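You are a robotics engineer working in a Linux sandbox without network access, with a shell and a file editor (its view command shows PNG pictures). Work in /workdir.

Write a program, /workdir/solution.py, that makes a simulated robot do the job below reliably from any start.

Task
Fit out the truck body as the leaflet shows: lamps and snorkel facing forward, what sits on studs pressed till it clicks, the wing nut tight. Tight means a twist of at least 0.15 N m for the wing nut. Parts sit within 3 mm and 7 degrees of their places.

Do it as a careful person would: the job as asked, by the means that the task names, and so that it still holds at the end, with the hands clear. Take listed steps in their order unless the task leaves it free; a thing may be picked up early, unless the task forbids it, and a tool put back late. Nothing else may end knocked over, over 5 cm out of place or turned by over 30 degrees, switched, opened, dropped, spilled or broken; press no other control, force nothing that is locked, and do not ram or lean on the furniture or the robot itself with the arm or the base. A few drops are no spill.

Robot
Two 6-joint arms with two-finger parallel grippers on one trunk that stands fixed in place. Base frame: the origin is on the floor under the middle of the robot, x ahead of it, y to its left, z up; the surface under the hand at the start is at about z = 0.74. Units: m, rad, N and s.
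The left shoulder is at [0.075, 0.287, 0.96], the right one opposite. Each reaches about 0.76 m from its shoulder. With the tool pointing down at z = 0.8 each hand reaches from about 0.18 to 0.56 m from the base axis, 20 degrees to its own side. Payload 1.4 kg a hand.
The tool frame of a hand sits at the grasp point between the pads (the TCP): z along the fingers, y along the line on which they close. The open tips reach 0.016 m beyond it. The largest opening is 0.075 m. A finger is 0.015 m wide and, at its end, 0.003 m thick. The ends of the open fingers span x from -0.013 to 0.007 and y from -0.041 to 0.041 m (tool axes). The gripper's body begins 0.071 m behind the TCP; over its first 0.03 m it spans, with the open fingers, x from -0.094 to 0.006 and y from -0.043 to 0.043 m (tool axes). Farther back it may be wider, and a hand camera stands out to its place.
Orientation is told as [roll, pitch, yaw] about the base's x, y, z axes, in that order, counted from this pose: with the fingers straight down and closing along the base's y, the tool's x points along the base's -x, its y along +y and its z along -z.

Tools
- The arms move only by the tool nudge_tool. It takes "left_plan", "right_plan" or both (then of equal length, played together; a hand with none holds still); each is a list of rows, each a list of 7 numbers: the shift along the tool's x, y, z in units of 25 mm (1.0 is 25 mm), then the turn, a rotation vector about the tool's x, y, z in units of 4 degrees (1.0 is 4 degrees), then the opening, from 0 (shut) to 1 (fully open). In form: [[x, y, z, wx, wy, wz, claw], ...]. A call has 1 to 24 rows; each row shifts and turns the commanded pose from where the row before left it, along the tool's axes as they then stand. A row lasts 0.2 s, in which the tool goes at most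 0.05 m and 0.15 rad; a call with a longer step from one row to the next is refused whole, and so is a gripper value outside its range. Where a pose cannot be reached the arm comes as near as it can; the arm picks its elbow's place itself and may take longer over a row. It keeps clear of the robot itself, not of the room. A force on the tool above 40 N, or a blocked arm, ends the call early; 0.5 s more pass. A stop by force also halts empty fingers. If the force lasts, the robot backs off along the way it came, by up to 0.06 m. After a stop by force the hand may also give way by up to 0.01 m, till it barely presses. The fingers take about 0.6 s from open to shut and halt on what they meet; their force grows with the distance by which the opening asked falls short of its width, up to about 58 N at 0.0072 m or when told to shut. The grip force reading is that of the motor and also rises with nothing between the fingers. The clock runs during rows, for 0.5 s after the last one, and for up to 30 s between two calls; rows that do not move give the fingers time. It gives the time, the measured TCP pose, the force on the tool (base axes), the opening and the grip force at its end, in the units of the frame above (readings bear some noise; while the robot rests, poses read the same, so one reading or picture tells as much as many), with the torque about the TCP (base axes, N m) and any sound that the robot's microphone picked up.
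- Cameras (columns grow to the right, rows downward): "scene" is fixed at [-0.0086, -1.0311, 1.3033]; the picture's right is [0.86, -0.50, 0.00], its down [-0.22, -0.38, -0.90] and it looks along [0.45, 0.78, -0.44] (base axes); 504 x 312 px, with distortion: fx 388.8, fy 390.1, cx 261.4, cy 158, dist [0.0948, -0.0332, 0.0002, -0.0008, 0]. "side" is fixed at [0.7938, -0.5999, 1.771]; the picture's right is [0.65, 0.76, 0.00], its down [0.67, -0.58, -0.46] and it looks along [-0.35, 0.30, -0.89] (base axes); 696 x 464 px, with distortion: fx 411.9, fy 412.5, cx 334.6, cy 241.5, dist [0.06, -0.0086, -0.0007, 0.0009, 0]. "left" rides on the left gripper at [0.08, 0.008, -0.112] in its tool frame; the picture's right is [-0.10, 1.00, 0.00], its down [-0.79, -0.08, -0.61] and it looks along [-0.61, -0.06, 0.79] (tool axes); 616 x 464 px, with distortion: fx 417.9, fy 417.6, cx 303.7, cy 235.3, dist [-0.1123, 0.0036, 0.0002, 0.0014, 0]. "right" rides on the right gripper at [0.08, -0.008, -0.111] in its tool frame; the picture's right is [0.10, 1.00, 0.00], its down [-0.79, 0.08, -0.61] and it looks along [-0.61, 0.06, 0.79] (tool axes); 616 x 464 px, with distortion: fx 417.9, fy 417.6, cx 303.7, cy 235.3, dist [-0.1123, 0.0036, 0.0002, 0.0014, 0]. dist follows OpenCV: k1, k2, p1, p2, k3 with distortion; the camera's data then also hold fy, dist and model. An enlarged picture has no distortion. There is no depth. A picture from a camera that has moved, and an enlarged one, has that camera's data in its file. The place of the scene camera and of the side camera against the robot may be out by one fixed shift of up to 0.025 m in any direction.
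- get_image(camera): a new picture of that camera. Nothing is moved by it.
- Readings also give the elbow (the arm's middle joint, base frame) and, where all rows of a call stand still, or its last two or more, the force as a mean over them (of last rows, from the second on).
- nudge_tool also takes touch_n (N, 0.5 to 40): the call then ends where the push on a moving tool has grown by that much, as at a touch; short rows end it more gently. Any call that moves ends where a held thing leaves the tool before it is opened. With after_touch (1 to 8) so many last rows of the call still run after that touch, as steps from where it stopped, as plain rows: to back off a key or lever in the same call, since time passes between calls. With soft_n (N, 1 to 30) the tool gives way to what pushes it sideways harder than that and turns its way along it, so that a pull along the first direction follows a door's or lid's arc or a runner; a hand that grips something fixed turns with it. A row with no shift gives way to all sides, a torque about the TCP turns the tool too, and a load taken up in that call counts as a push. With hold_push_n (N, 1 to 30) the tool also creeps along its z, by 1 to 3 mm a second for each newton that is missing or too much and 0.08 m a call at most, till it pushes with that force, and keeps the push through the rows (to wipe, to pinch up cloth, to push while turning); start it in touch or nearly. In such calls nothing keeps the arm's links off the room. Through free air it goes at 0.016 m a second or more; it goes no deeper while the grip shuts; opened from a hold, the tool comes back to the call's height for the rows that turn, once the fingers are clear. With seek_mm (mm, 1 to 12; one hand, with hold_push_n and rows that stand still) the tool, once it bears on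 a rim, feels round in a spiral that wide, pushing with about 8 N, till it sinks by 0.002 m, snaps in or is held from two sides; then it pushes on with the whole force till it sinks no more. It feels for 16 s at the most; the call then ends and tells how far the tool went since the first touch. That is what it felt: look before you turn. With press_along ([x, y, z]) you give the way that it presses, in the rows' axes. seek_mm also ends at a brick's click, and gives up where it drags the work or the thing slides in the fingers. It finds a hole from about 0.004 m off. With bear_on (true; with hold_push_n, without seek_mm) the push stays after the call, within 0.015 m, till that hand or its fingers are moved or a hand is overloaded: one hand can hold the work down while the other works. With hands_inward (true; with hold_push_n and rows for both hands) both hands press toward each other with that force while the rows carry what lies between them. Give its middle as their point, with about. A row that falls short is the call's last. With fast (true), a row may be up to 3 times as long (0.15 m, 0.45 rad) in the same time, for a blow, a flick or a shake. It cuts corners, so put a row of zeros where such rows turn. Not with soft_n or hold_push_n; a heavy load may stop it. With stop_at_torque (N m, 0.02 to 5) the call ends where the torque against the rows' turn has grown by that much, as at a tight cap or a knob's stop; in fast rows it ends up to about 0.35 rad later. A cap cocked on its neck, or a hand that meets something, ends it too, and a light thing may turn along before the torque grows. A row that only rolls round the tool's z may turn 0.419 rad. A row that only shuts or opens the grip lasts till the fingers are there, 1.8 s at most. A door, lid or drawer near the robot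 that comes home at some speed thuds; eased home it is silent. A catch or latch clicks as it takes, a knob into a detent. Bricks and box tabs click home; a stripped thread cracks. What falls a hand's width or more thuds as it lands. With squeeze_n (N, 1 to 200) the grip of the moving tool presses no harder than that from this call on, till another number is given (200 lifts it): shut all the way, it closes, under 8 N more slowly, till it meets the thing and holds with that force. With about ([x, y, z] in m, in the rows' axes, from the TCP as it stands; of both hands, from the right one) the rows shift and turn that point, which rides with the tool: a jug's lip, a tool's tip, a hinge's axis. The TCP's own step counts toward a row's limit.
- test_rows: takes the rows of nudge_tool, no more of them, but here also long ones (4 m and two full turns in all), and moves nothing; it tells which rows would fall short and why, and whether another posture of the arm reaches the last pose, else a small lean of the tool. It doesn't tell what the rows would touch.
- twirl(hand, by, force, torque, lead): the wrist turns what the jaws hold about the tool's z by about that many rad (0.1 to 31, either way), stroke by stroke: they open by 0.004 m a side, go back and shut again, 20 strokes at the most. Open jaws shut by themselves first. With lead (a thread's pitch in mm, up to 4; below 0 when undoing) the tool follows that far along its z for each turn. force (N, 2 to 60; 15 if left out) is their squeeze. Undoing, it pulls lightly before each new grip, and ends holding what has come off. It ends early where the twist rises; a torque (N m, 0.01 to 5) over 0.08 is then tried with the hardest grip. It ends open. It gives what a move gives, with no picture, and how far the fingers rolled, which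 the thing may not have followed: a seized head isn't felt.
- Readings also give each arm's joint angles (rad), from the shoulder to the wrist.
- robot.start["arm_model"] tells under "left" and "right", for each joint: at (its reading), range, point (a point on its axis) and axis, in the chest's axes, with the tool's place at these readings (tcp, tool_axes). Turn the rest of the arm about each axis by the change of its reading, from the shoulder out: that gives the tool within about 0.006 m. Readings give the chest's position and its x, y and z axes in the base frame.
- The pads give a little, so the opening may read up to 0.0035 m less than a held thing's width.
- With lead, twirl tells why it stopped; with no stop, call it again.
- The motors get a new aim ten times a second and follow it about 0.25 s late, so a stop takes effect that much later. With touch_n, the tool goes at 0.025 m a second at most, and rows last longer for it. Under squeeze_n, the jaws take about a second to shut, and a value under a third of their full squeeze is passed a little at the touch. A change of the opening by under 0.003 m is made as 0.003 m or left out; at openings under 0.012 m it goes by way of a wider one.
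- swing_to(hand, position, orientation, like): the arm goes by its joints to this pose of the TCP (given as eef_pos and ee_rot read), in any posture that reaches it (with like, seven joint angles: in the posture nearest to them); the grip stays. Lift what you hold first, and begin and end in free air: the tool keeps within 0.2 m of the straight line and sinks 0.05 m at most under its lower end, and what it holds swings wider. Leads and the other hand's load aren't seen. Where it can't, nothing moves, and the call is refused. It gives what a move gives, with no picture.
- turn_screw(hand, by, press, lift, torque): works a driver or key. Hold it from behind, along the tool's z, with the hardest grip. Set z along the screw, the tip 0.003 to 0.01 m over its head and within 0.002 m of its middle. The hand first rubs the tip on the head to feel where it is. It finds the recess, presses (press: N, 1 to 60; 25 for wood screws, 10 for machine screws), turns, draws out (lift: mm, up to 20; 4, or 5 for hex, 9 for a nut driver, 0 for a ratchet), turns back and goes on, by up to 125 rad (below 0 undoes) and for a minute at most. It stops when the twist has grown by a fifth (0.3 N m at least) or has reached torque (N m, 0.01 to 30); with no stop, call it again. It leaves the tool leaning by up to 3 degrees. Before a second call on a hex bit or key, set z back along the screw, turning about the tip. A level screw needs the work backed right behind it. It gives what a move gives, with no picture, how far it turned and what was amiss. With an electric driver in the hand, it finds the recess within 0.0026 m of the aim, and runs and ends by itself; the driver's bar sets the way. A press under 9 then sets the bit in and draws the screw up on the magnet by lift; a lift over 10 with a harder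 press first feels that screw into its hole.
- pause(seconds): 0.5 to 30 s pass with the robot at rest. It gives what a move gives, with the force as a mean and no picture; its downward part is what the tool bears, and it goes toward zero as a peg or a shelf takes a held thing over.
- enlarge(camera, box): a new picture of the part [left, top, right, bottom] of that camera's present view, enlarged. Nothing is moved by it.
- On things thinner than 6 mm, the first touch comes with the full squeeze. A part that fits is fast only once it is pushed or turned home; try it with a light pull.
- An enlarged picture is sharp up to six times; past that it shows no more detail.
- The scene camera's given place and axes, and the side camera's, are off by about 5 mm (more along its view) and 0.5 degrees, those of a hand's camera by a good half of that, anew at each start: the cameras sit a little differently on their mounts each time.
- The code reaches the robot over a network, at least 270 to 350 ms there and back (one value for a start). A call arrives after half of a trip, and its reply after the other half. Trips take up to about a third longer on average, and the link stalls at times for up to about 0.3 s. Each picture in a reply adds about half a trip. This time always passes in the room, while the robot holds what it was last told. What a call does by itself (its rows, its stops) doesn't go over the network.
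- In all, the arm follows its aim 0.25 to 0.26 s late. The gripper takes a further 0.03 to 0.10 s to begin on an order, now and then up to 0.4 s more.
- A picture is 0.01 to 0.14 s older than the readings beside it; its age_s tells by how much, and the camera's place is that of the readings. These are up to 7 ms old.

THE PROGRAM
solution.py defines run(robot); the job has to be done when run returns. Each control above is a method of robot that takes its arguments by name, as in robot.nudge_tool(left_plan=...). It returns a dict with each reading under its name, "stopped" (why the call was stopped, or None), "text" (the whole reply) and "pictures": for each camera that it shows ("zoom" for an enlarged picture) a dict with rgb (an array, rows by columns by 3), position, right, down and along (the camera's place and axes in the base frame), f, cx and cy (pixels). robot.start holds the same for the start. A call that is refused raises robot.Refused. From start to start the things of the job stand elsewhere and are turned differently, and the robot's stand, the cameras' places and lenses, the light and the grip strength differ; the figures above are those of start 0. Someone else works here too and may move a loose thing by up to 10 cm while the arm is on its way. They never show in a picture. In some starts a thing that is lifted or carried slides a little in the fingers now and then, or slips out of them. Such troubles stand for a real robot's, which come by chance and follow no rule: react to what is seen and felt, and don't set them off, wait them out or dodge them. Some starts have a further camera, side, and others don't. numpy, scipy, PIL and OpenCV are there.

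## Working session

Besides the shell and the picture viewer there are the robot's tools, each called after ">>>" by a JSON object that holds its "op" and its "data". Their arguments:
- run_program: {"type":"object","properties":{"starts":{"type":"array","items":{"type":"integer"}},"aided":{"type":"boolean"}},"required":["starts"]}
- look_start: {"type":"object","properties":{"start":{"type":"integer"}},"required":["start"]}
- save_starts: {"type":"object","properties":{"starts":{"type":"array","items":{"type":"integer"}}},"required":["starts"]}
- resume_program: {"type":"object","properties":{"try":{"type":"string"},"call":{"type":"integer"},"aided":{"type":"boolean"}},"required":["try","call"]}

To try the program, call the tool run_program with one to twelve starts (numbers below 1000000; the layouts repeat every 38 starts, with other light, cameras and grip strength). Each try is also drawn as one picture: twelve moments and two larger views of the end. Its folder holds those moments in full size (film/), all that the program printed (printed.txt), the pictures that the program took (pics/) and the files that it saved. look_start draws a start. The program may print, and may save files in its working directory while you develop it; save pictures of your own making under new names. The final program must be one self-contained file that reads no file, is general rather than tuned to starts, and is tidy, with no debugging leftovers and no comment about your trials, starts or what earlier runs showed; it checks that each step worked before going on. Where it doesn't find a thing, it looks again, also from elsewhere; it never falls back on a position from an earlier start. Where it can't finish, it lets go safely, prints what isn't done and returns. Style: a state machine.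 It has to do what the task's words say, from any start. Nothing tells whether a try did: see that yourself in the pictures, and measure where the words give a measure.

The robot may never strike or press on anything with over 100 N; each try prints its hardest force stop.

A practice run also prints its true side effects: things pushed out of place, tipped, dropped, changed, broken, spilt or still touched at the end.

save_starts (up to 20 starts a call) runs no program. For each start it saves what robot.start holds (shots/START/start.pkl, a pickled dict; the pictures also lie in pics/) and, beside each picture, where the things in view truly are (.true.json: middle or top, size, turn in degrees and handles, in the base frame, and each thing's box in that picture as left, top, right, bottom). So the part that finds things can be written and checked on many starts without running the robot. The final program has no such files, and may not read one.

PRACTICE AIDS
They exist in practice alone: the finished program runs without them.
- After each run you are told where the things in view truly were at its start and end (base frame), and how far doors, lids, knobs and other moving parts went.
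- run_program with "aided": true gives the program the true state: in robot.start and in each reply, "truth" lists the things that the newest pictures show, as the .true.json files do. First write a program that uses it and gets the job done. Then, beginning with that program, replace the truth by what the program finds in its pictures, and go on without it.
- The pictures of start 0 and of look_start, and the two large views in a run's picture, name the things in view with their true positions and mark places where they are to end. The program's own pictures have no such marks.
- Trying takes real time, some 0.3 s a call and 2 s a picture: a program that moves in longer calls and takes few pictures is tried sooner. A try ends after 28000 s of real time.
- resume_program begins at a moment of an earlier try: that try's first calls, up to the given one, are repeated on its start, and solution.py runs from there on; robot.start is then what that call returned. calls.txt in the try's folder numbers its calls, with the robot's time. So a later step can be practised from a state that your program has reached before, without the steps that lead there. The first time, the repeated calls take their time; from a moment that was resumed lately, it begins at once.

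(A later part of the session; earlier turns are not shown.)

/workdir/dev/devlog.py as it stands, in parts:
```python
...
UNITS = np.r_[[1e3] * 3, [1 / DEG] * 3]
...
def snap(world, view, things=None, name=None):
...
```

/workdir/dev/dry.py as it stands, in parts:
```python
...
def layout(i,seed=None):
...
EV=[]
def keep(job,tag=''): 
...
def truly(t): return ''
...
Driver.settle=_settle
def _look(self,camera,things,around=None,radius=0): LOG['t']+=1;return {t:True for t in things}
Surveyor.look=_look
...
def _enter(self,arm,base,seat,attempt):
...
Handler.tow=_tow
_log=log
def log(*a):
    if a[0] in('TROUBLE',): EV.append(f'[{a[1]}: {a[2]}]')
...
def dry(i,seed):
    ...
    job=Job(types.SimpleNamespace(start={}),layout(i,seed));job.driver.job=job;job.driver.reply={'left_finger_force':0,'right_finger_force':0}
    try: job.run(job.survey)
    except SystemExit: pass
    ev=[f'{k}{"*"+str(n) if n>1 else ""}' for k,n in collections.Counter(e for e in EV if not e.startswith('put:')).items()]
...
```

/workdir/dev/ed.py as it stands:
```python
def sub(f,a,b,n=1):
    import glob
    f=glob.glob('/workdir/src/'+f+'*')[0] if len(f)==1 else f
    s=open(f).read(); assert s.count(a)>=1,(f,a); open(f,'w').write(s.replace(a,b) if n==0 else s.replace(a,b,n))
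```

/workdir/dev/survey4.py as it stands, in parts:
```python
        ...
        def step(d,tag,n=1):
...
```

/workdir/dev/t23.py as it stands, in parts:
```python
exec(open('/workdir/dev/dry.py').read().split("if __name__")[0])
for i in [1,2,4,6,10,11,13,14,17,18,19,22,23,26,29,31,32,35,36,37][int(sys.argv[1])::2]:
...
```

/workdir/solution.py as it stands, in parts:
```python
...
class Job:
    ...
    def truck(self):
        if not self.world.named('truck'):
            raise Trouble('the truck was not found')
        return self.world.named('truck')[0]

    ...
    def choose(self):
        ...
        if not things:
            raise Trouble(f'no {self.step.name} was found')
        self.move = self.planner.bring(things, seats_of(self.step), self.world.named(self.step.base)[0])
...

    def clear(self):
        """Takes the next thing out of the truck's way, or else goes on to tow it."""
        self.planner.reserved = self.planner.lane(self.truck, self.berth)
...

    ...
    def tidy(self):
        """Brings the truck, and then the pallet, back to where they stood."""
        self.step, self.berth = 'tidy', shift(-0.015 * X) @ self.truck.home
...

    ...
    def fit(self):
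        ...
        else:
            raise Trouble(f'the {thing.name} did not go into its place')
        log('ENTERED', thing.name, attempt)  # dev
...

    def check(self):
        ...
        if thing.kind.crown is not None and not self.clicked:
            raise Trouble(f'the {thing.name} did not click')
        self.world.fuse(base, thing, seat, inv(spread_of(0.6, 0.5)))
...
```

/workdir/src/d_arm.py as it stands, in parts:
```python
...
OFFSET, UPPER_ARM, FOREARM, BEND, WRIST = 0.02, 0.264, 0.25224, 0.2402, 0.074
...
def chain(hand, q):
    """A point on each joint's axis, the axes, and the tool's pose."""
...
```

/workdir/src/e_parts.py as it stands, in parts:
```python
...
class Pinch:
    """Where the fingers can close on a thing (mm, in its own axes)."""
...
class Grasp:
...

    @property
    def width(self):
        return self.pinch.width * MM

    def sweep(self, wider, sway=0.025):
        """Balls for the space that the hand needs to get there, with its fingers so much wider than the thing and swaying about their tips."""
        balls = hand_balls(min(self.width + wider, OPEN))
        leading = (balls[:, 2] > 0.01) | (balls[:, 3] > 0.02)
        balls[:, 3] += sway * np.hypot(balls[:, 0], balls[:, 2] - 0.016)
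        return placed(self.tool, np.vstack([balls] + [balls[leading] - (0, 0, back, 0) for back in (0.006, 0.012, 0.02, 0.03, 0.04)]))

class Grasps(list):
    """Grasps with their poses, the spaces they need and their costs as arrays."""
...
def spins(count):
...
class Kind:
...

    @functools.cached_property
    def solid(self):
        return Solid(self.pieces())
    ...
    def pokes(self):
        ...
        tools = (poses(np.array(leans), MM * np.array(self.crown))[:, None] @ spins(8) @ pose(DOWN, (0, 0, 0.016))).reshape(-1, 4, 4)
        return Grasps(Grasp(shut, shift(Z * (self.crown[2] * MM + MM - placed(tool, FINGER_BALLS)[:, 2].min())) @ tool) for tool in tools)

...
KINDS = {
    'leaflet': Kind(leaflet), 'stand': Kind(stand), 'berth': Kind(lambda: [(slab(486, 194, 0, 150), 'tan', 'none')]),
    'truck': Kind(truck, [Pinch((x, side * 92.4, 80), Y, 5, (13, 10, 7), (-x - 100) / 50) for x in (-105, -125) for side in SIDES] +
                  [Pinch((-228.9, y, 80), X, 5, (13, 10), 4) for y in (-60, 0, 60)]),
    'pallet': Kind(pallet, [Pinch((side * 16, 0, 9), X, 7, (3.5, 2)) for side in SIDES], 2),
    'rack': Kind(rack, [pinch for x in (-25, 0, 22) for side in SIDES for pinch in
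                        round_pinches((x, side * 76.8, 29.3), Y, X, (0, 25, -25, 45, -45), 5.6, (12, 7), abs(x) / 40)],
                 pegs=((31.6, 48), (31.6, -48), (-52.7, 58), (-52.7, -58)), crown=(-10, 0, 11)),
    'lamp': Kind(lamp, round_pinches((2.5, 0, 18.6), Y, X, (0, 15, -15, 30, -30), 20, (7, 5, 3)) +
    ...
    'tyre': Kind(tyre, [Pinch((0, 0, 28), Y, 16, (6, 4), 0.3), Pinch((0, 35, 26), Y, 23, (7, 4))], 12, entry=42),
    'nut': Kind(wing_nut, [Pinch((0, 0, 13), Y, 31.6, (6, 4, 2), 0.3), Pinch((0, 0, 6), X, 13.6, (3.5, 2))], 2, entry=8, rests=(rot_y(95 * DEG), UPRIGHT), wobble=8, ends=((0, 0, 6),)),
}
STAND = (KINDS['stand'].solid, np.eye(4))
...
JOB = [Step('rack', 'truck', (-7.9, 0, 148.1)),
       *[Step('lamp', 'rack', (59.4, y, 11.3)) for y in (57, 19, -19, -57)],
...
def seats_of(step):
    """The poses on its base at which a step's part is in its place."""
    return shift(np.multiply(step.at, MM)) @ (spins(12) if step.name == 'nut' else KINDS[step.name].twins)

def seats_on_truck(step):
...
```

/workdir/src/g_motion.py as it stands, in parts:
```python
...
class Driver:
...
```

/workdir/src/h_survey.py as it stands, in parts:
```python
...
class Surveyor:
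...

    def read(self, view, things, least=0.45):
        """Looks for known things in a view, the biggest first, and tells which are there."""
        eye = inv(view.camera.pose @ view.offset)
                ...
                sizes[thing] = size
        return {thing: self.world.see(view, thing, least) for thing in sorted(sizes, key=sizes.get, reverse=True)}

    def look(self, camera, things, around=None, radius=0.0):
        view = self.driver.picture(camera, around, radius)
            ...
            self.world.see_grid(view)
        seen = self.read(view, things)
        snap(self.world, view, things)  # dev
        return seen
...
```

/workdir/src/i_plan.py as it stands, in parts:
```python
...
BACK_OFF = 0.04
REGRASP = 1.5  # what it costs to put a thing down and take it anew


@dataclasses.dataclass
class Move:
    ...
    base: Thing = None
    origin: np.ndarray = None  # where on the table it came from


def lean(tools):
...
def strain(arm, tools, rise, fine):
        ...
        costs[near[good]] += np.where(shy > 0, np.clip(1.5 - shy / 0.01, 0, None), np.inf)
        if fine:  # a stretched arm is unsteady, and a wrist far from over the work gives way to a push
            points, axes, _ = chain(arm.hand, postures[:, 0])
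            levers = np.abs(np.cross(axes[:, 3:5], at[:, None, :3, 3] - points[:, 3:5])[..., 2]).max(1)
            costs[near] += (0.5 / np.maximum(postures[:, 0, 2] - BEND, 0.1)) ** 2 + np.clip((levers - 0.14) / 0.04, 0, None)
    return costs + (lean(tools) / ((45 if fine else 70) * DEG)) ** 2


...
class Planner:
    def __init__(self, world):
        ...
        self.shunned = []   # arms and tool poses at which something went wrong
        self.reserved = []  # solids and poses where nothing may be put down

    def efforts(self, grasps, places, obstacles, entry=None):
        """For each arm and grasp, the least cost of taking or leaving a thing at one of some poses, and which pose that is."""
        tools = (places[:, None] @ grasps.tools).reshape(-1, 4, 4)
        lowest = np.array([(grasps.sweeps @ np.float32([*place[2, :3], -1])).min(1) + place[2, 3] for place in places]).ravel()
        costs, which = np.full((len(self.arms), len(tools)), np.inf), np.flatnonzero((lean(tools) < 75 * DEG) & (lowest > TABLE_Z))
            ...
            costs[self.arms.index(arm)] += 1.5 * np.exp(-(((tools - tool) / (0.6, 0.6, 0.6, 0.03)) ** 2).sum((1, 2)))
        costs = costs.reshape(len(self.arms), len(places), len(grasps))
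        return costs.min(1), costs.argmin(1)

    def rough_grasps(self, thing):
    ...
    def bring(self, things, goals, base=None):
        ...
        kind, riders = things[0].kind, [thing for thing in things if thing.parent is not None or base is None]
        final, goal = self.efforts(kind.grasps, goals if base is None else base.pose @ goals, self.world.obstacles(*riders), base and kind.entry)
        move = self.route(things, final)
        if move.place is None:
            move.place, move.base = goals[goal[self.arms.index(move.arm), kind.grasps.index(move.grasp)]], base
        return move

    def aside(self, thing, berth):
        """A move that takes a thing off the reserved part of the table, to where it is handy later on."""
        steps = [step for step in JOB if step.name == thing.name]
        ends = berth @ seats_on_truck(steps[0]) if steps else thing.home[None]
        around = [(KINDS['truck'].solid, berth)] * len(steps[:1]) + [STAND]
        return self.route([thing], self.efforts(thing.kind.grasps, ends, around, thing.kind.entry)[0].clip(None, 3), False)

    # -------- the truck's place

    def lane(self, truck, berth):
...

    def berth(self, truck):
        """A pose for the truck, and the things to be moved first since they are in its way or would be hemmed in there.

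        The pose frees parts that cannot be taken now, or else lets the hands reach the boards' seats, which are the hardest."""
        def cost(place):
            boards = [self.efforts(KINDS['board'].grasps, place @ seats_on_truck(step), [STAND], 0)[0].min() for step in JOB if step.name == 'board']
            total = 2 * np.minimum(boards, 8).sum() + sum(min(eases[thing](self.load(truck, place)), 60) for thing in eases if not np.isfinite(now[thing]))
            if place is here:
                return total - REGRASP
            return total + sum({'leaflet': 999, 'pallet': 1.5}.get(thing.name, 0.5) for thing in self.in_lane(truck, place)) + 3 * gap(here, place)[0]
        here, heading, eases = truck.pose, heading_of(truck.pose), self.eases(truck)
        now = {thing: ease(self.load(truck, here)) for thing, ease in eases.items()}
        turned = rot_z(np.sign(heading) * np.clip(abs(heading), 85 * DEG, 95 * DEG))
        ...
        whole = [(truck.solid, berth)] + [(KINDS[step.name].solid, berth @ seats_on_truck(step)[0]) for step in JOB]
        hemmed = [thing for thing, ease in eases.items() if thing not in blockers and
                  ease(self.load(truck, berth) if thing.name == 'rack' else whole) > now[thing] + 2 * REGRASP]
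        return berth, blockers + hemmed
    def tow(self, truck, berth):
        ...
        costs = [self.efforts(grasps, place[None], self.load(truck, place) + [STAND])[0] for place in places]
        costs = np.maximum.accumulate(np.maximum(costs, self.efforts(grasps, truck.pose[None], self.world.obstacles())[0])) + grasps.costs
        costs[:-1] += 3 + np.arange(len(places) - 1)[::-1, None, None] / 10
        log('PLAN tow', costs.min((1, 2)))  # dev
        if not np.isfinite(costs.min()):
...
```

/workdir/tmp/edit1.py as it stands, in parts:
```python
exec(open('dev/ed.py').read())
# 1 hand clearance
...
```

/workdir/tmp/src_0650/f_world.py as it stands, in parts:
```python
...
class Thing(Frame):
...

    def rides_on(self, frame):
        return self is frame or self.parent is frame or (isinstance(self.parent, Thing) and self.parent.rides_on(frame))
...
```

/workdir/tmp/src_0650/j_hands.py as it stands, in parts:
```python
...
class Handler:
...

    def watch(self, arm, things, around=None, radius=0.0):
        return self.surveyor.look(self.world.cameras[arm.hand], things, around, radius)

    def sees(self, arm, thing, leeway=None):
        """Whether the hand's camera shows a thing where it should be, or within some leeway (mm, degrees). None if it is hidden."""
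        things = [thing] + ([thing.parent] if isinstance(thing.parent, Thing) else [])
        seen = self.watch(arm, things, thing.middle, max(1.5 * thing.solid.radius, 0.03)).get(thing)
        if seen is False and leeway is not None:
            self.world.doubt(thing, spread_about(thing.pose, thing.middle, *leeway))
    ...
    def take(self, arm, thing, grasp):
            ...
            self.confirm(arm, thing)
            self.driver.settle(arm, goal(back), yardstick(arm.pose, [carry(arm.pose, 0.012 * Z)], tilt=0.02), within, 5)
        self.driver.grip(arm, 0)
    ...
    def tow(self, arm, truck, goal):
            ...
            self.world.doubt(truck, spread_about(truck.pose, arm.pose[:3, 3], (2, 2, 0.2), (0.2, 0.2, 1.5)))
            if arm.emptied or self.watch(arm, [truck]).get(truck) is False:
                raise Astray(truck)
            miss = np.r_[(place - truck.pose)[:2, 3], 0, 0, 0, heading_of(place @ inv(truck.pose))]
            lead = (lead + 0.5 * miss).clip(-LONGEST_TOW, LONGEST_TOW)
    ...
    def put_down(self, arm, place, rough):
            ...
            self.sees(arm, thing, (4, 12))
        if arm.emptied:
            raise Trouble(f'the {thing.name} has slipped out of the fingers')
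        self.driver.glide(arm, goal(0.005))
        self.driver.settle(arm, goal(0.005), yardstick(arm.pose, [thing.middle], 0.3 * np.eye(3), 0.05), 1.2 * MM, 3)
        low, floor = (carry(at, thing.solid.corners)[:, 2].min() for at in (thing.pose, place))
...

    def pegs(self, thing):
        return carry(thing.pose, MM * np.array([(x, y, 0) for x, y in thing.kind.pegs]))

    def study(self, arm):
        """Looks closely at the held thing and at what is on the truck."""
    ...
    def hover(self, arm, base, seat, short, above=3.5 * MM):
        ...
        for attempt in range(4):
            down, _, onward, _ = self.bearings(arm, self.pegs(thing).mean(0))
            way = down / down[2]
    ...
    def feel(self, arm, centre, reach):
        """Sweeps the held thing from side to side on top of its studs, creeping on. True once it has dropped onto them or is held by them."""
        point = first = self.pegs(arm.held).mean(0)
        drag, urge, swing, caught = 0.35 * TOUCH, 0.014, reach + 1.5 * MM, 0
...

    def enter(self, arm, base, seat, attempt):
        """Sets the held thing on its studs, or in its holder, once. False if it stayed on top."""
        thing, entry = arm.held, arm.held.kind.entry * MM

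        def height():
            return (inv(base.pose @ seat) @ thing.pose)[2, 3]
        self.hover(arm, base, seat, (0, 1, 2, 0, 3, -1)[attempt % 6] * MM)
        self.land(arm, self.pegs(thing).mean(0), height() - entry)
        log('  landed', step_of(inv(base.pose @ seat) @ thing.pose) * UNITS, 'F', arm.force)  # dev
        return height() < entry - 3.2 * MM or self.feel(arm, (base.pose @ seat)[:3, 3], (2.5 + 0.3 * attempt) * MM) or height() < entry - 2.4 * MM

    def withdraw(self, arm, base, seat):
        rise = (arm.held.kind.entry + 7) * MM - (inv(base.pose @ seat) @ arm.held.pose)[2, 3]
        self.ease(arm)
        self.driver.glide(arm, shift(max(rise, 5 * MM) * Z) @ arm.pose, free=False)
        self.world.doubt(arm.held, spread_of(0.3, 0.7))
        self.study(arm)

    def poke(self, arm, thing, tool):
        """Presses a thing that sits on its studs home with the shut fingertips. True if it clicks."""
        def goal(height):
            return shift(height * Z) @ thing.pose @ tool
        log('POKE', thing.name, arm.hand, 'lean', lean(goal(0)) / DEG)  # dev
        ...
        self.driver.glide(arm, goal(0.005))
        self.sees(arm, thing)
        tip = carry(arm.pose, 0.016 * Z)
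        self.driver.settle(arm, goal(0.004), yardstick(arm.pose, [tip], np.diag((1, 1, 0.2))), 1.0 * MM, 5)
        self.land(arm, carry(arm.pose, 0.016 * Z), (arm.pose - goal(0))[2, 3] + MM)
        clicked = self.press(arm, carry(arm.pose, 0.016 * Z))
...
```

```bash
cd /workdir; cat > tmp/edit2.py <<'EOF'
exec(open('dev/ed.py').read())
sub('h',"""    def read(self, view, things, least=0.45):
        \"\"\"Looks for known things in a view, the biggest first, and tells which are there.\"\"\"""","""    def read(self, view, things, strict=None):
        \"\"\"Looks for known things in a view, the biggest first, and tells which are there. One of them may have to show well.\"\"\"""")
sub('h',"self.world.see(view, thing, least) for thing in sorted","self.world.see(view, thing, 0.58 if thing is strict else 0.45) for thing in sorted")
sub('h',"def look(self, camera, things, around=None, radius=0.0):","def look(self, camera, things, around=None, radius=0.0, strict=None):")
sub('h',"""        seen = self.read(view, things)
        snap(self.world, view, things)""","""        seen = self.read(view, things, strict)
        snap(self.world, view, things)""")
sub('j',"""    def watch(self, arm, things, around=None, radius=0.0):
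        return self.surveyor.look(self.world.cameras[arm.hand], things, around, radius)

    def sees(self, arm, thing, leeway=None):""","""    def watch(self, arm, things, *zoom):
        return self.surveyor.look(self.world.cameras[arm.hand], things, *zoom)

    def sees(self, arm, thing, leeway):""")
sub('j',"""        seen = self.watch(arm, things, thing.middle, max(1.5 * thing.solid.radius, 0.03)).get(thing)
        if seen is False and leeway is not None:""","""        seen = self.watch(arm, things, thing.middle, max(1.5 * thing.solid.radius, 0.03), thing).get(thing)
        if seen is False:""")
sub('j',"        self.sees(arm, thing)\n","        self.sees(arm, thing, (1, 2))\n")
# tow
sub('j',"""            if arm.emptied or self.watch(arm, [truck]).get(truck) is False:
                raise Astray(truck)
""","""            if arm.emptied:
                raise Trouble('the truck has slipped out of the fingers')
            self.watch(arm, [truck])
""")
sub('j',"""tilt=0.02), within, 5)""","""tilt=0.02), within * (1 + (thing.name == 'truck')), 5)""")
sub('i',"""self.world.obstacles())[0])) + grasps.costs
""","""self.world.obstacles())[0]))
        costs += grasps.costs + (lean(grasps.tools) / (30 * DEG)) ** 4
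""")
# strain
sub('i',"""        if fine:  # a stretched arm is unsteady, and a wrist far from over the work gives way to a push
            points, axes, _ = chain(arm.hand, postures[:, 0])
            levers = np.abs(np.cross(axes[:, 3:5], at[:, None, :3, 3] - points[:, 3:5])[..., 2]).max(1)
            costs[near] += (0.5 / np.maximum(postures[:, 0, 2] - BEND, 0.1)) ** 2 + np.clip((levers - 0.14) / 0.04, 0, None)
    return costs + (lean(tools) / ((45 if fine else 70) * DEG)) ** 2
""","""        costs[near] += ((0.5 if fine else 0.35) / np.maximum(postures[:, 0, 2] - BEND, 0.1)) ** 2  # a stretched arm is unsteady
        if fine:  # and a wrist far from over the work gives way to a push
            points, axes, _ = chain(arm.hand, postures[:, 0])
            levers = np.abs(np.cross(axes[:, 3:5], at[:, None, :3, 3] - points[:, 3:5])[..., 2]).max(1)
            costs[near] += np.clip((levers - 0.13) / 0.03, 0, None)
    return costs + (lean(tools) / ((38 if fine else 70) * DEG)) ** 2
""")
sub('i',"""        self.reserved = []  # solids and poses where nothing may be put down

    def efforts(self, grasps, places, obstacles, entry=None):
        \"\"\"For each arm and grasp, the least cost of taking or leaving a thing at one of some poses, and which pose that is.\"\"\"
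""","""        self.reserved = []  # solids and poses where nothing may be put down
        self.stubborn = collections.Counter()  # how often each thing could not be put aside

    def costs(self, grasps, places, obstacles, entry=None):
        \"\"\"For each arm, pose and grasp, what it costs to take or leave a thing; with an entry, on studs or in a holder that high.\"\"\"
""")
sub('i',"""        costs = costs.reshape(len(self.arms), len(places), len(grasps))
        return costs.min(1), costs.argmin(1)
""","""        return costs.reshape(len(self.arms), len(places), len(grasps))

    def efforts(self, *task):
        \"\"\"For each arm and grasp, the least of these costs, and at which pose that is.\"\"\"
        costs = self.costs(*task)
        return costs.min(1), costs.argmin(1)

    def strokes(self, nut, seat, obstacles):
        \"\"\"For each arm and grasp, the least cost of a stroke that turns the nut on, the pose at which it starts, and its angle.\"\"\"
        grasps, places = nut.kind.grasps, seat @ spins(24)[::-1]
        usable = [k for k, grasp in enumerate(grasps) if grasp.pinch is nut.kind.pinches[-1] and lean(grasp.tool) < 25 * DEG]
        costs = np.full((len(self.arms), len(places), len(grasps)), np.inf)
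        costs[..., usable] = self.costs(Grasps(Grasp(WINGS, grasps[k].tool) for k in usable), places, obstacles, 0) + lean(grasps.tools[usable]) / (12 * DEG)
        lengths = np.arange(8, 13)
        costs = np.stack([np.max([np.roll(costs, -k, 1) for k in range(length + 1)], 0) + (12 - length) / 3 for length in lengths], 1)
        costs = costs.reshape(len(self.arms), -1, len(grasps))
        return costs.min(1), places[costs.argmin(1) % len(places)], lengths[costs.argmin(1) // len(places)] * 15 * DEG
""")
sub('i',"""        final, goal = self.efforts(kind.grasps, goals if base is None else base.pose @ goals, self.world.obstacles(*riders), base and kind.entry)
        move = self.route(things, final)
        if move.place is None:
            move.place, move.base = goals[goal[self.arms.index(move.arm), kind.grasps.index(move.grasp)]], base
        return move
""","""        final, goal = self.efforts(kind.grasps, goals if base is None else base.pose @ goals, self.world.obstacles(*riders), base and kind.entry)
        move = self.route(riders or things, final)
        if move.place is None:
            move.place, move.base = goals[goal[self.arms.index(move.arm), kind.grasps.index(move.grasp)]], base
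        return move

    def screw(self, nut, seat, truck):
        \"\"\"The next move that takes the nut to its post, held so that it can be turned on.\"\"\"
        final, starts, angles = self.strokes(nut, truck.pose @ seat, self.world.obstacles(nut))
        move = self.route([nut], final)
        if move.place is None:
            which = self.arms.index(move.arm), nut.kind.grasps.index(move.grasp)
            move.place, move.base, move.stroke = inv(truck.pose) @ starts[which], truck, angles[which]
        return move
""")
sub('i',"""    origin: np.ndarray = None  # where on the table it came from
""","""    origin: np.ndarray = None  # where on the table it came from
    stroke: float = 0.0        # how far the hand can turn it there
""")
sub('i',"""REGRASP = 1.5  # what it costs to put a thing down and take it anew
""","""REGRASP = 1.5  # what it costs to put a thing down and take it anew
BULKY = {'leaflet': 999, 'rack': 4, 'pallet': 1.5, 'tyre': 1.5, 'bull bar': 1.5}  # and to put some things aside
WINGS = Pinch((0, 0, 0), X, 38, ())  # the fingers' way round the nut's wings
""")
sub('i',"""            return total + sum({'leaflet': 999, 'pallet': 1.5}.get(thing.name, 0.5) for thing in self.in_lane(truck, place)) + 3 * gap(here, place)[0]""",
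"""            return total + sum(BULKY.get(thing.name, 0.5) + 3 * self.stubborn[thing] ** 2 for thing in self.in_lane(truck, place)) + 3 * gap(here, place)[0]""")
sub('i',"hemmed = [thing for thing, ease in eases.items() if thing not in blockers and\n","hemmed = [thing for thing, ease in eases.items() if thing not in blockers and self.stubborn[thing] < 2 and\n")
sub('e',"""    return shift(np.multiply(step.at, MM)) @ (spins(12) if step.name == 'nut' else KINDS[step.name].twins)""","""    return shift(np.multiply(step.at, MM)) @ KINDS[step.name].twins""")
sub('e',"2, entry=8, rests","2, entry=9, rests")
sub('e',"""    @functools.cached_property
    def twins(self):""","""    def feet(self, place):
        \"\"\"Where its pegs are at a pose.\"\"\"
        return carry(place, MM * np.array([(x, y, 0) for x, y in self.pegs]))

    @functools.cached_property
    def twins(self):""")
sub('j',"""    def pegs(self, thing):
        return carry(thing.pose, MM * np.array([(x, y, 0) for x, y in thing.kind.pegs]))

""","")
sub('j',"self.pegs(thing).mean(0)","thing.foot",0)
sub('j',"self.pegs(arm.held).mean(0)","arm.held.foot",0)
sub('j',"self.pegs(thing)","thing.kind.feet(thing.pose)",0)
sub('f',"""    def rides_on(self, frame):""","""    @property
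    def foot(self):
        return self.kind.feet(self.pose).mean(0)

    def misfit(self, seat):
        \"\"\"How far the worst of its pegs is beside and above its place at a pose, and by what angle it leans.\"\"\"
        misses = self.kind.feet(self.pose) - self.kind.feet(seat)
        return norm(misses[:, :2], axis=1).max(), misses[:, 2].max(), np.arccos(np.clip(self.pose[2, 2], -1, 1))

    def rides_on(self, frame):""")
s=open('src/j_hands.py').read()
a=s.index("    def enter(self");b=s.index("    def withdraw")
s=s[:a]+'''    def enter(self, arm, base, seat, attempt):
        """Sets the held thing on its studs, or in its holder, once. False if it stayed on top or went beside them."""
        thing, entry = arm.held, arm.held.kind.entry * MM

        def height():
            return (thing.foot - thing.kind.feet(base.pose @ seat).mean(0))[2]
        self.hover(arm, base, seat, (0, 1, 2, 0, 3, -1)[attempt % 6] * MM)
        self.land(arm, thing.foot, height() - entry)
        log('  landed', step_of(inv(base.pose @ seat) @ thing.pose) * UNITS, 'F', arm.force)  # dev
        centre = thing.kind.feet(base.pose @ seat).mean(0)
        sunk = height() < entry - 3.2 * MM or self.feel(arm, centre, (2.5 + 0.3 * attempt) * MM) or height() < entry - 2.4 * MM
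        return sunk and norm((thing.foot - centre)[:2]) < 5 * MM

    def seated(self, arm, base, seat):
        """Whether the camera shows the held thing some way down on its studs."""
        self.world.doubt(arm.held, spread_of(1, 2))
        self.study(arm)
        beside, above, tilt = arm.held.misfit(base.pose @ seat)
        log('  seated?', beside / MM, above / MM, tilt / DEG)  # dev
        return beside < 2.2 * MM and above < (arm.held.kind.entry - 2.2) * MM and tilt < 8 * DEG

'''+s[b:]
open('src/j_hands.py','w').write(s)
EOF
python tmp/edit2.py
cat > src/k_job.py <<'EOF'


# ---------------------------------------------------------------- the job, as a state machine: each state returns the next

PATIENCE = 6  # troubles after which a step is given up


class Job:
    def __init__(self, robot, world):
        self.world, self.driver = world, Driver(robot, world)
        self.surveyor, self.planner = Surveyor(self.driver), Planner(world)
        self.hands = Handler(self.surveyor)
        self.steps, self.fitted, self.failures = list(JOB), {}, collections.Counter()
        self.step = self.move = self.aim = self.berth = None
        self.clicked, self.chores = False, []

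    def run(self, state):
        while state is not None:
            try:
                state = state()
            except Trouble as trouble:
                log('TROUBLE', state.__name__, trouble)  # dev
                state = self.note(trouble)

    def note(self, trouble):
        """Keeps in mind what went wrong, so that the next try differs."""
        if isinstance(trouble, Astray):
            self.world.lose(trouble.thing)
        elif self.aim is not None:
            self.planner.shunned.append((self.move.arm, self.aim @ self.move.grasp.tool))
        self.failures[self.step] += 0.5 if isinstance(trouble, Astray) else 1
        self.aim = None
        return self.recover if self.failures[self.step] < 2 * PATIENCE else self.finish

    @property
    def truck(self):
        if not self.world.named('truck'):
            raise Trouble('the truck was not found')
        return self.world.named('truck')[0]

    def due(self, step):
        below = {'nut': 'tyre'}.get(step.name, step.base)
        ready = below == 'truck' or any(done.name == below for done in self.fitted)
        return ready and step not in self.fitted and self.failures[step] < PATIENCE

    def survey(self):
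        self.surveyor.survey()
        return self.choose

    def choose(self):
        keep(self)  # dev
        left = [step for step in self.steps if self.due(step)]
        if not left:
            return self.tidy
        self.step = 'berth'
        if self.berth is None and self.failures[self.step] < PATIENCE:
            self.berth, self.chores = self.planner.berth(self.truck)
            log('BERTH', self.truck.pose[:2, 3], self.berth[:2, 3], [thing.name for thing in self.chores])  # dev
        if self.berth is not None and (self.chores or apart(self.truck.pose, self.berth, 0.02, 6 * DEG)):
            return self.clear
        self.step, self.planner.reserved = left[0], []
        things = [thing for thing in self.world.named(self.step.name) if thing not in self.fitted.values()]
        if not things or not self.world.named(self.step.base):
            raise Trouble(f'no {self.step.name} was found')
        if self.step.name == 'nut':
            self.move = self.planner.screw(things[0], seats_of(self.step)[0], self.truck)
        else:
            self.move = self.planner.bring(things, seats_of(self.step), self.world.named(self.step.base)[0])
        return self.fetch

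    def clear(self):
        """Takes the next thing out of the truck's way, or else goes on to tow it."""
        self.planner.reserved = self.planner.lane(self.truck, self.berth)
        if not self.chores:
            return self.tow
        thing = self.chores.pop(0)
        self.planner.stubborn[thing] += 1
        self.move = self.planner.aside(thing, self.berth)
        return self.fetch

    def tow(self):
        self.move = move = self.planner.tow(self.truck, self.berth)
        self.aim, self.berth = move.thing.pose, None
        self.hands.take(move.arm, move.thing, move.grasp)
        self.hands.tow(move.arm, move.thing, move.place)
        return self.choose

    def fetch(self):
        move = self.move
        rise = 0.02 + (move.thing.parent is not None) * move.thing.kind.entry * MM
        self.world.relabel(move.thing, move.twin)
        self.aim = move.thing.pose
        self.hands.take(move.arm, move.thing, move.grasp)
        move.origin = move.thing.pose if move.thing.parent is None else None
        self.hands.lift(move.arm, move.thing, move.grasp, rise)
        return self.put_down if move.base is None else self.screw if move.stroke else self.fit

    def put_down(self):
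        self.aim = self.move.place
        self.hands.put_down(self.move.arm, self.move.place, self.move.grasp.rough)
        self.planner.stubborn[self.move.thing] = 0
        return self.choose

    def fit(self):
        """Sets the held part on its studs and presses it, or lowers it into its holder, and lets go."""
        arm, thing, base, seat = self.move.arm, self.move.thing, self.move.base, self.move.place
        log('FIT', thing.name, arm.hand, 'lean', lean(base.pose @ seat @ inv(thing.local)) / DEG, 'q', arm.posture(base.pose @ seat @ inv(thing.local))[0])  # dev
        self.aim, self.clicked = base.pose @ seat, False
        self.hands.approach(arm, base, seat)
        for attempt in range(7):
            if self.hands.enter(arm, base, seat, attempt):
                if thing.kind.crown is None:
                    done = self.hands.sink(arm, base, seat)
                else:
                    self.clicked = thing.name != 'rack' and self.hands.press(arm, thing.foot)
                    done = self.clicked or thing.name == 'rack' or self.hands.seated(arm, base, seat)
                if done:
                    log('ENTERED', thing.name, attempt)  # dev
                    self.hands.ease(arm)
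                    self.hands.release(arm, base)
                    return self.check
            self.hands.withdraw(arm, base, seat)
        raise Trouble(f'the {thing.name} did not go into its place')

    def check(self):
        """Sees that a part sits in its place, and presses it with the fingertips if it has not clicked yet."""
        arm, thing, base, seat = self.move.arm, self.move.thing, self.move.base, self.move.place
        self.aim = None
        for _ in range(4):
            seen = self.hands.sees(arm, thing, (2, 4))
            beside, above, tilt = thing.misfit(base.pose @ seat)
            log('LEFT', thing.name, seen, self.clicked, step_of(inv(seat) @ thing.local) * UNITS, truly(thing))  # dev
            if not self.clicked and seen is False:
                raise Astray(thing)
            if not self.clicked and (beside > 4 * MM or tilt > 12 * DEG or (thing.kind.crown is None and above > 3 * MM)):
                raise Trouble(f'the {thing.name} does not sit in its place')
            if self.clicked or thing.kind.crown is None:
                self.world.fuse(base, thing, seat, inv(spread_of(0.6, (0.5, 0.5, 0.5 if thing.kind.folds < 3 else 90))))
                self.fitted[self.step] = thing
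                return self.choose
            arm, tool = self.planner.poke(thing)
            self.clicked = self.hands.poke(arm, thing, tool)
            self.planner.shunned.append((arm, thing.pose @ tool))
        raise Trouble(f'the {thing.name} did not click')

    def screw(self):
        keep(self, 'nut')  # dev
        raise SystemExit

    def recover(self):
        for arm in self.world.arms.values():
            self.hands.retreat(arm)
            if arm.held is not None:
                self.hands.put_down(arm, self.planner.way_out(self.move), self.move.grasp.rough)
        self.berth = None
        return self.search

    def search(self):
        if self.surveyor.missing():
            self.surveyor.search()
        return self.choose

    def tidy(self):
        """Brings the truck, and then the pallet, back to where they stood."""
        self.step, self.berth = 'tidy', shift(-0.015 * X) @ self.truck.home
        if apart(self.truck.pose, self.truck.home, 0.038, 20 * DEG):
            self.chores = self.planner.in_lane(self.truck, self.berth)
            return self.clear
        self.planner.reserved = []
        for pallet in self.world.named('pallet'):
            if all(apart(pallet.pose, home, 0.035, 20 * DEG) for home in pallet.home @ pallet.kind.twins):
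                self.move = self.planner.bring([pallet], shift(-0.01 * X) @ pallet.home @ pallet.kind.twins)
                return self.fetch
        return self.finish

    def finish(self):
        """Lets go, takes the hands clear and tells what is not done."""
        for arm in self.world.arms.values():
            with contextlib.suppress(Trouble):
                if arm.held is not None:
                    self.hands.release(arm, None)
                self.driver.travel(arm, self.driver.parking(arm))
        undone = [step.name for step in self.steps if step not in self.fitted]
        print('Not fitted: ' + ', '.join(undone) if undone else 'Everything is fitted.')


def run(robot):
    job = Job(robot, World(robot.start))
    job.run(job.survey)
EOF
cat > dev/h_group.py <<'EOF'
def hook(job):
    n = int(round(job.driver.robot.start['right_eef_pos'][0] * 1e4)) if GROUP == '?' else 0
    names = {'A': ('snorkel', 'winch', 'bull bar'), 'B': ('water can', 'fuel can', 'cooler', 'extinguisher', 'tyre', 'nut'), 'C': ('tyre', 'nut'),
             'D': ('snorkel', 'winch', 'bull bar', 'water can', 'fuel can', 'cooler', 'extinguisher', 'tyre', 'nut'), 'R': ('rack', 'board', 'case')}[GROUP]
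    job.steps = [s for s in JOB if s.name in names]
EOF
python build.py; python - <<'EOF'
import re
s=open('/workdir/dev/dry.py').read()
s=s.replace("def _look(self,camera,things,around=None,radius=0)","def _look(self,camera,things,*a)")
s=s.replace("_log=log\n","def _screw(self):\n    m=self.move;self.hands.approach(m.arm,m.base,m.place);_enter(self.hands,m.arm,m.base,m.place,0);EV.append(f'stroke{m.stroke/DEG:.0f}/{lean(m.arm.pose)/DEG:.0f}');self.hands.release(m.arm,m.base);self.fitted[self.step]=m.thing;return self.choose\nJob.screw=_screw\n_log=log\n")
s=s.replace("    try: job.run(job.survey)\n","    try:\n        with contextlib.redirect_stdout(None): job.run(job.survey)\n")
open('/workdir/dev/dry.py','w').write(s)
EOF
cat dev/lib.py | head -20; export OMP_NUM_THREADS=1; (timeout 500 python dev/dry.py 1 0 > tmp/d0.txt 2>&1 &) ; timeout 500 python dev/dry.py 1 7; cat tmp/d0.txt
```

```text
2968 lines
import glob,sys,pickle,types,time
sys.path.insert(0,'/workdir/dev')
def source(upto='z'):
    return ''.join(open(f).read() for f in sorted(glob.glob('/workdir/src/*.py')) if f.split('/')[-1][0]<=upto)
for _f in sorted(glob.glob('/workdir/src/*.py')): exec(compile(open(_f).read(),_f,'exec'))
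exec(open('/workdir/dev/devlog.py').read())
from util import *
np.set_printoptions(precision=2,suppress=True,linewidth=200)
def overlay(view,scene,idx=None,s=1,gamma=.7):
    im=(255*(view.rgb.clip(0,255)/255)**gamma).astype(np.uint8)
    if s!=1: im=cv2.resize(im,None,fx=s,fy=s,interpolation=cv2.INTER_CUBIC)
    for k in (range(len(scene)) if idx is None else idx):
        o=Outline(view,scene,k,most=500)
        for u in (o.pixels+.5)*s-.5: im[int(round(u[1])),int(round(u[0]))]=(0,255,0) if k%2==0 else (255,0,255)
    return im
LOG=_LOG
7 BAD 8 147s t1291 puts 11 P nut 99 [ 0.56 -0.01]->[0.46 0.08] lax11*3 tow*2 [check: the rack cannot be pressed]*6 lax5 [fit: no free way for the left arm] [recover: no free way for the left arm]*3 [choose: no way to move the nut was found]*6
0 BAD 8 81s t1045 puts 4  nut 99 [ 0.56 -0.13]->[ 0.48 -0.16] lax11*3 tow*2 [check: the rack cannot be pressed]*6 [choose: no way to move the nut was found]*6
```

```bash
cd /workdir; export OMP_NUM_THREADS=1; python - <<'EOF'
exec(open('dev/ed.py').read())
sub('e',"crown=(-10, 0, 11))","crown=(-10, 0, 11.3))")
sub('e',"self.crown[2] * MM + MM - placed","(self.crown[2] + 1.5) * MM - placed")
sub('j',"(arm.pose - goal(0))[2, 3] + MM)","(arm.pose - goal(0))[2, 3] + 1.5 * MM)")
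EOF
cat > tmp/t.py <<'EOF'
exec(open('/workdir/dev/dry.py').read().split("if __name__")[0])
W=layout(0,1);P=Planner(W);truck=W.named('truck')[0];truck.local=pose(rot_z(-np.pi/2),(0.48,-0.16,TABLE_Z))
for t in list(W.things):
    if t.name not in('truck','nut','leaflet'): W.things.remove(t)
for s in JOB[:-1]: Thing(W,s.name,truck.pose@seats_on_truck(s)[0],spread_of(1,1))
nut=W.named('nut')[0];g=nut.kind.grasps
us=[k for k,x in enumerate(g) if x.pinch is nut.kind.pinches[-1]]
print(len(g),len(us),sorted({round(lean(g[k].tool)/DEG) for k in us}))
seat=truck.pose@seats_of(JOB[-1])[0]
c=P.strokes(nut,seat,W.obstacles(nut));print(c[0].min(1))
us=[k for k in us if lean(g[k].tool)<25*DEG]
c=P.costs(Grasps(Grasp(WINGS,g[k].tool) for k in us),seat@spins(24)[::-1],W.obstacles(nut),0);print(c.min(2))
c=P.costs(Grasps(Grasp(WINGS,g[k].tool) for k in us),seat@spins(24)[::-1],[STAND],0);print(c.min(2))
EOF
python tmp/t.py
```

```text
480 192 [0, 8, 15, 23, 30, 38, 45, 53, 60, 68, 75, 83, 90, 97, 105, 112, 120, 127, 135, 142, 150, 157, 165, 172, 180]
[inf inf]
[[2.41 1.93 2.06 2.94  inf  inf  inf  inf  inf  inf  inf  inf 2.41 1.93 2.06 2.94  inf  inf  inf  inf  inf  inf  inf  inf]
 [ inf 1.78  inf  inf  inf  inf  inf  inf  inf  inf 1.37 1.71  inf 1.78  inf  inf  inf  inf  inf  inf  inf  inf 1.37 1.71]]
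[[2.04 1.56 1.69 2.58  inf  inf  inf  inf  inf 1.8   inf  inf 2.04 1.56 1.69 2.58  inf  inf  inf  inf  inf 1.8   inf  inf]
 [ inf 1.37  inf  inf  inf 1.64 2.4  1.14 0.98 0.95 1.01 1.34  inf 1.37  inf  inf  inf 1.64 2.4  1.14 0.98 0.95 1.01 1.34]]
```

```bash
cd /workdir; export OMP_NUM_THREADS=1; python - <<'EOF'
exec(open('dev/ed.py').read())
sub('i','''    def berth(self, truck):
        """A pose for the truck, and the things to be moved first since they are in its way or would be hemmed in there.

        The pose frees parts that cannot be taken now, or else lets the hands reach the boards' seats, which are the hardest."""
        def cost(place):
            boards = [self.efforts(KINDS['board'].grasps, place @ seats_on_truck(step), [STAND], 0)[0].min() for step in JOB if step.name == 'board']
            total = 2 * np.minimum(boards, 8).sum() + sum(min(eases[thing](self.load(truck, place)), 60) for thing in eases if not np.isfinite(now[thing]))
''','''    def reach(self, step, place):
        """What a step costs the arms with the truck at a pose."""
        if step.name == 'nut':
            return self.strokes(place @ seats_of(step)[0], [STAND])[0].min()
        return self.efforts(KINDS[step.name].grasps, place @ seats_on_truck(step), [STAND], 0)[0].min()

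    def berth(self, truck, steps):
        """A pose for the truck, and the things to be moved first since they are in its way or would be hemmed in there.

        The pose frees parts that cannot be taken now, or else suits the next of some steps and the hardest ones."""
        def cost(place):
            total = sum(min(eases[thing](self.load(truck, place)), 60) for thing in eases if not np.isfinite(now[thing]))
            total += sum(weight * min(self.reach(step, place), 8) for step, weight in weights.items() if weight)
''')
sub('i',"""        now = {thing: ease(self.load(truck, here))""","""        weights = {step: max(step is steps[0], {'board': 2, 'nut': 0.3}.get(step.name, 0)) for step in steps}
        now = {thing: ease(self.load(truck, here))""")
sub('i',"""    def strokes(self, nut, seat, obstacles):""","""    def strokes(self, seat, obstacles):""")
sub('i',"""        grasps, places = nut.kind.grasps, seat @ spins(24)[::-1]
        usable = [k for k, grasp in enumerate(grasps) if grasp.pinch is nut.kind.pinches[-1] and lean(grasp.tool) < 25 * DEG]
""","""        grasps, places = KINDS['nut'].grasps, seat @ spins(24)[::-1]
        usable = [k for k, grasp in enumerate(grasps) if grasp.pinch.axis is X and lean(grasp.tool) < 25 * DEG]
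""")
sub('i',"""self.costs(Grasps(Grasp(WINGS, grasps[k].tool) for k in usable), places, obstacles, 0) + lean(grasps.tools[usable]) / (12 * DEG)
        lengths = np.arange(8, 13)""","""self.costs(Grasps(Grasp(WINGS, grasps[k].tool) for k in usable), places, obstacles, 0) + lean(grasps.tools[usable]) / (20 * DEG)
        lengths = np.arange(7, 13)""")
sub('i',"self.strokes(nut, truck.pose @ seat,","self.strokes(truck.pose @ seat,")
sub('i',"grasp.pinch.axis is X and","grasp.pinch.axis[0] and")
sub('k',"self.planner.berth(self.truck)","self.planner.berth(self.truck, [step for step in self.steps if step in left or JOB.index(step) > JOB.index(left[0])])")
sub('k',"""                self.fitted[self.step] = thing
                return self.choose
            arm, tool""","""                self.fitted[self.step], self.berth = thing, None if thing.name == 'tyre' else self.berth
                return self.choose
            arm, tool""")
sub('k',"[step for step in self.steps if step in left or JOB.index(step) > JOB.index(left[0])]","[step for step in self.steps[self.steps.index(left[0]):] if step not in self.fitted]")
EOF
cat > tmp/t.py <<'EOF'
exec(open('/workdir/dev/dry.py').read().split("if __name__")[0])
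W=layout(0,1);P=Planner(W)
for yaw in(-90,90):
  t0=time.time()
  print(yaw,np.arange(-0.24, 0.25, 0.04))
  for x in np.arange(0.38,0.49,0.04):
    print(round(x,2),np.array([P.reach(JOB[-1],pose(rot_z(yaw*DEG),(x,y,TABLE_Z))) for y in np.arange(-0.24, 0.25, 0.04)]))
  print(time.time()-t0)
  for k in (0,1,4,5,6,7,8,9,10,11,12,13,14,15):
    print(JOB[k].name.ljust(12),np.array([P.reach(JOB[k],pose(rot_z(yaw*DEG),(.44,y,TABLE_Z))) for y in np.arange(-0.24, 0.25, 0.04)]).round(1))
  print(time.time()-t0)
EOF
python tmp/t.py
```

```text
-90 [-0.24 -0.2  -0.16 -0.12 -0.08 -0.04  0.    0.04  0.08  0.12  0.16  0.2   0.24]
0.38 [0.32 0.64 0.83 0.72 0.38 0.26 0.2  0.17 0.16 0.15 0.15 0.15 0.17]
0.42 [0.74 0.95 2.37 1.2  0.81 0.69 0.38 0.3  0.26 0.24 0.23 0.24 0.27]
0.46 [1.86 3.05 4.31 3.5  2.55 1.1  0.85 0.75 0.7  0.68 0.68 0.69 0.72]
0.9694843292236328
rack         [0.1 0.1 0.1 0.1 0.2 0.2 0.3 0.2 0.2 0.1 0.1 0.1 0.1]
lamp         [0.3 0.3 0.3 0.3 0.4 0.5 0.6 0.8 0.8 0.6 0.5 0.4 0.3]
lamp         [0.1 0.1 0.1 0.1 0.2 0.2 0.3 0.4 0.4 0.3 0.2 0.2 0.1]
board        [0.5 0.4 0.4 0.5 1.  1.2 1.3 1.1 0.8 0.4 0.4 0.4 0.6]
board        [0.1 0.1 0.2 0.2 0.3 0.4 0.4 0.3 0.2 0.2 0.1 0.1 0.1]
case         [0.2 0.2 0.2 0.4 0.5 0.6 0.7 0.5 0.4 0.3 0.2 0.2 0.2]
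snorkel      [0.1 0.1 0.1 0.1 0.1 0.1 0.1 0.2 0.2 0.2 0.2 0.1 0.1]
winch        [0.2 0.2 0.1 0.1 0.1 0.1 0.1 0.1 0.2 0.2 0.3 0.3 0.4]
bull bar     [0.1 0.1 0.1 0.1 0.1 0.1 0.1 0.1 0.1 0.1 0.2 0.2 0.2]
water can    [0.2 0.2 0.2 0.2 0.1 0.1 0.1 0.1 0.1 0.1 0.1 0.1 0.1]
fuel can     [0.2 0.3 0.2 0.2 0.1 0.1 0.1 0.1 0.1 0.1 0.1 0.1 0.1]
cooler       [0.1 0.2 0.2 0.3 0.2 0.2 0.1 0.1 0.1 0.1 0.1 0.1 0.1]
extinguisher [0.1 0.2 0.2 0.2 0.1 0.1 0.1 0.1 0.1 0.1 0.1 0.1 0.1]
tyre         [0.3 0.4 0.5 0.4 0.4 0.3 0.2 0.2 0.2 0.2 0.2 0.2 0.2]
7.660724878311157
90 [-0.24 -0.2  -0.16 -0.12 -0.08 -0.04  0.    0.04  0.08  0.12  0.16  0.2   0.24]
0.38 [0.1  0.09 0.09 0.09 0.09 0.1  0.11 0.12 0.15 0.19 0.28 0.2  0.15]
0.42 [0.13 0.12 0.11 0.11 0.12 0.13 0.14 0.17 0.21 0.29 0.67 0.31 0.21]
0.46 [0.18 0.16 0.16 0.16 0.16 0.18 0.21 0.26 0.36 0.71 0.92 0.72 0.37]
0.912463903427124
rack         [0.1 0.1 0.1 0.1 0.2 0.2 0.3 0.2 0.2 0.2 0.1 0.1 0.1]
lamp         [0.1 0.2 0.2 0.3 0.4 0.4 0.3 0.2 0.2 0.1 0.1 0.1 0.1]
lamp         [0.3 0.4 0.5 0.6 0.7 0.9 0.6 0.5 0.4 0.3 0.3 0.3 0.3]
board        [0.1 0.1 0.1 0.2 0.2 0.3 0.4 0.4 0.3 0.2 0.2 0.1 0.1]
board        [0.6 0.5 0.4 0.4 0.5 1.  1.2 1.3 1.  0.8 0.4 0.4 0.5]
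case         [0.2 0.2 0.2 0.2 0.4 0.5 0.6 0.7 0.5 0.4 0.3 0.2 0.2]
snorkel      [0.4 0.5 0.7 0.9 1.  0.9 0.6 0.4 0.4 0.3 0.3 0.3 0.3]
winch        [0.4 0.4 0.3 0.2 0.2 0.1 0.1 0.1 0.1 0.1 0.1 0.1 0.2]
bull bar     [0.2 0.2 0.2 0.1 0.1 0.1 0.1 0.1 0.1 0.1 0.1 0.1 0.1]
water can    [0.2 0.2 0.2 0.2 0.2 0.2 0.2 0.2 0.4 0.5 0.7 0.8 0.6]
fuel can     [0.2 0.2 0.2 0.2 0.2 0.2 0.2 0.2 0.2 0.5 0.6 0.7 0.7]
cooler       [0.2 0.2 0.2 0.2 0.2 0.2 0.4 0.5 0.6 0.8 0.6 0.5 0.4]
extinguisher [0.2 0.2 0.2 0.2 0.2 0.2 0.2 0.3 0.5 0.6 0.7 0.6 0.5]
tyre         [0.1 0.1 0.1 0.1 0.1 0.1 0.1 0.1 0.1 0.2 0.2 0.2 0.1]
2.9633843898773193
```

```bash
cd /workdir; export OMP_NUM_THREADS=1; python - <<'EOF'
exec(open('dev/ed.py').read())
sub('k',"""        keep(self, 'nut')  # dev
""","""        arm, nut, truck, seat = self.move.arm, self.move.thing, self.move.base, self.move.place
        log('SCREW', arm.hand, 'lean', lean(truck.pose @ seat @ inv(nut.local)) / DEG, 'stroke', self.move.stroke / DEG)  # dev
        self.hands.approach(arm, truck, seat)
        keep(self, 'nut')  # dev
""")
EOF
(timeout 500 python dev/dry.py 1 0 > tmp/d0.txt 2>&1 &) ; timeout 500 python dev/dry.py 1 7; cat tmp/d0.txt; python build.py h_group.py "GROUP='D'" FAILS=7; (for i in $(seq 1 40); do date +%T; ps -eo pcpu,etime,args --sort=-pcpu | head -4 | cut -c1-120; sleep 45; done > tmp/ps.txt 2>&1 &)
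```

```text
7 BAD 15 228s t1612 puts 21 P nut 99 [ 0.56 -0.01]->[0.42 0.08] lax11*9 tow*2 [put_down: no free way for the left arm] [recover: no free way for the left arm]*10 [choose: no way to move the nut was found]*6
0 BAD 16 142s t1613 puts 11  nut 99 [ 0.56 -0.13]->[ 0.44 -0.2 ] tow*2 lax5*2 lax11*2 [put_down: no free way for the right arm] [choose: no way to move the nut was found]*6
2989 lines
```

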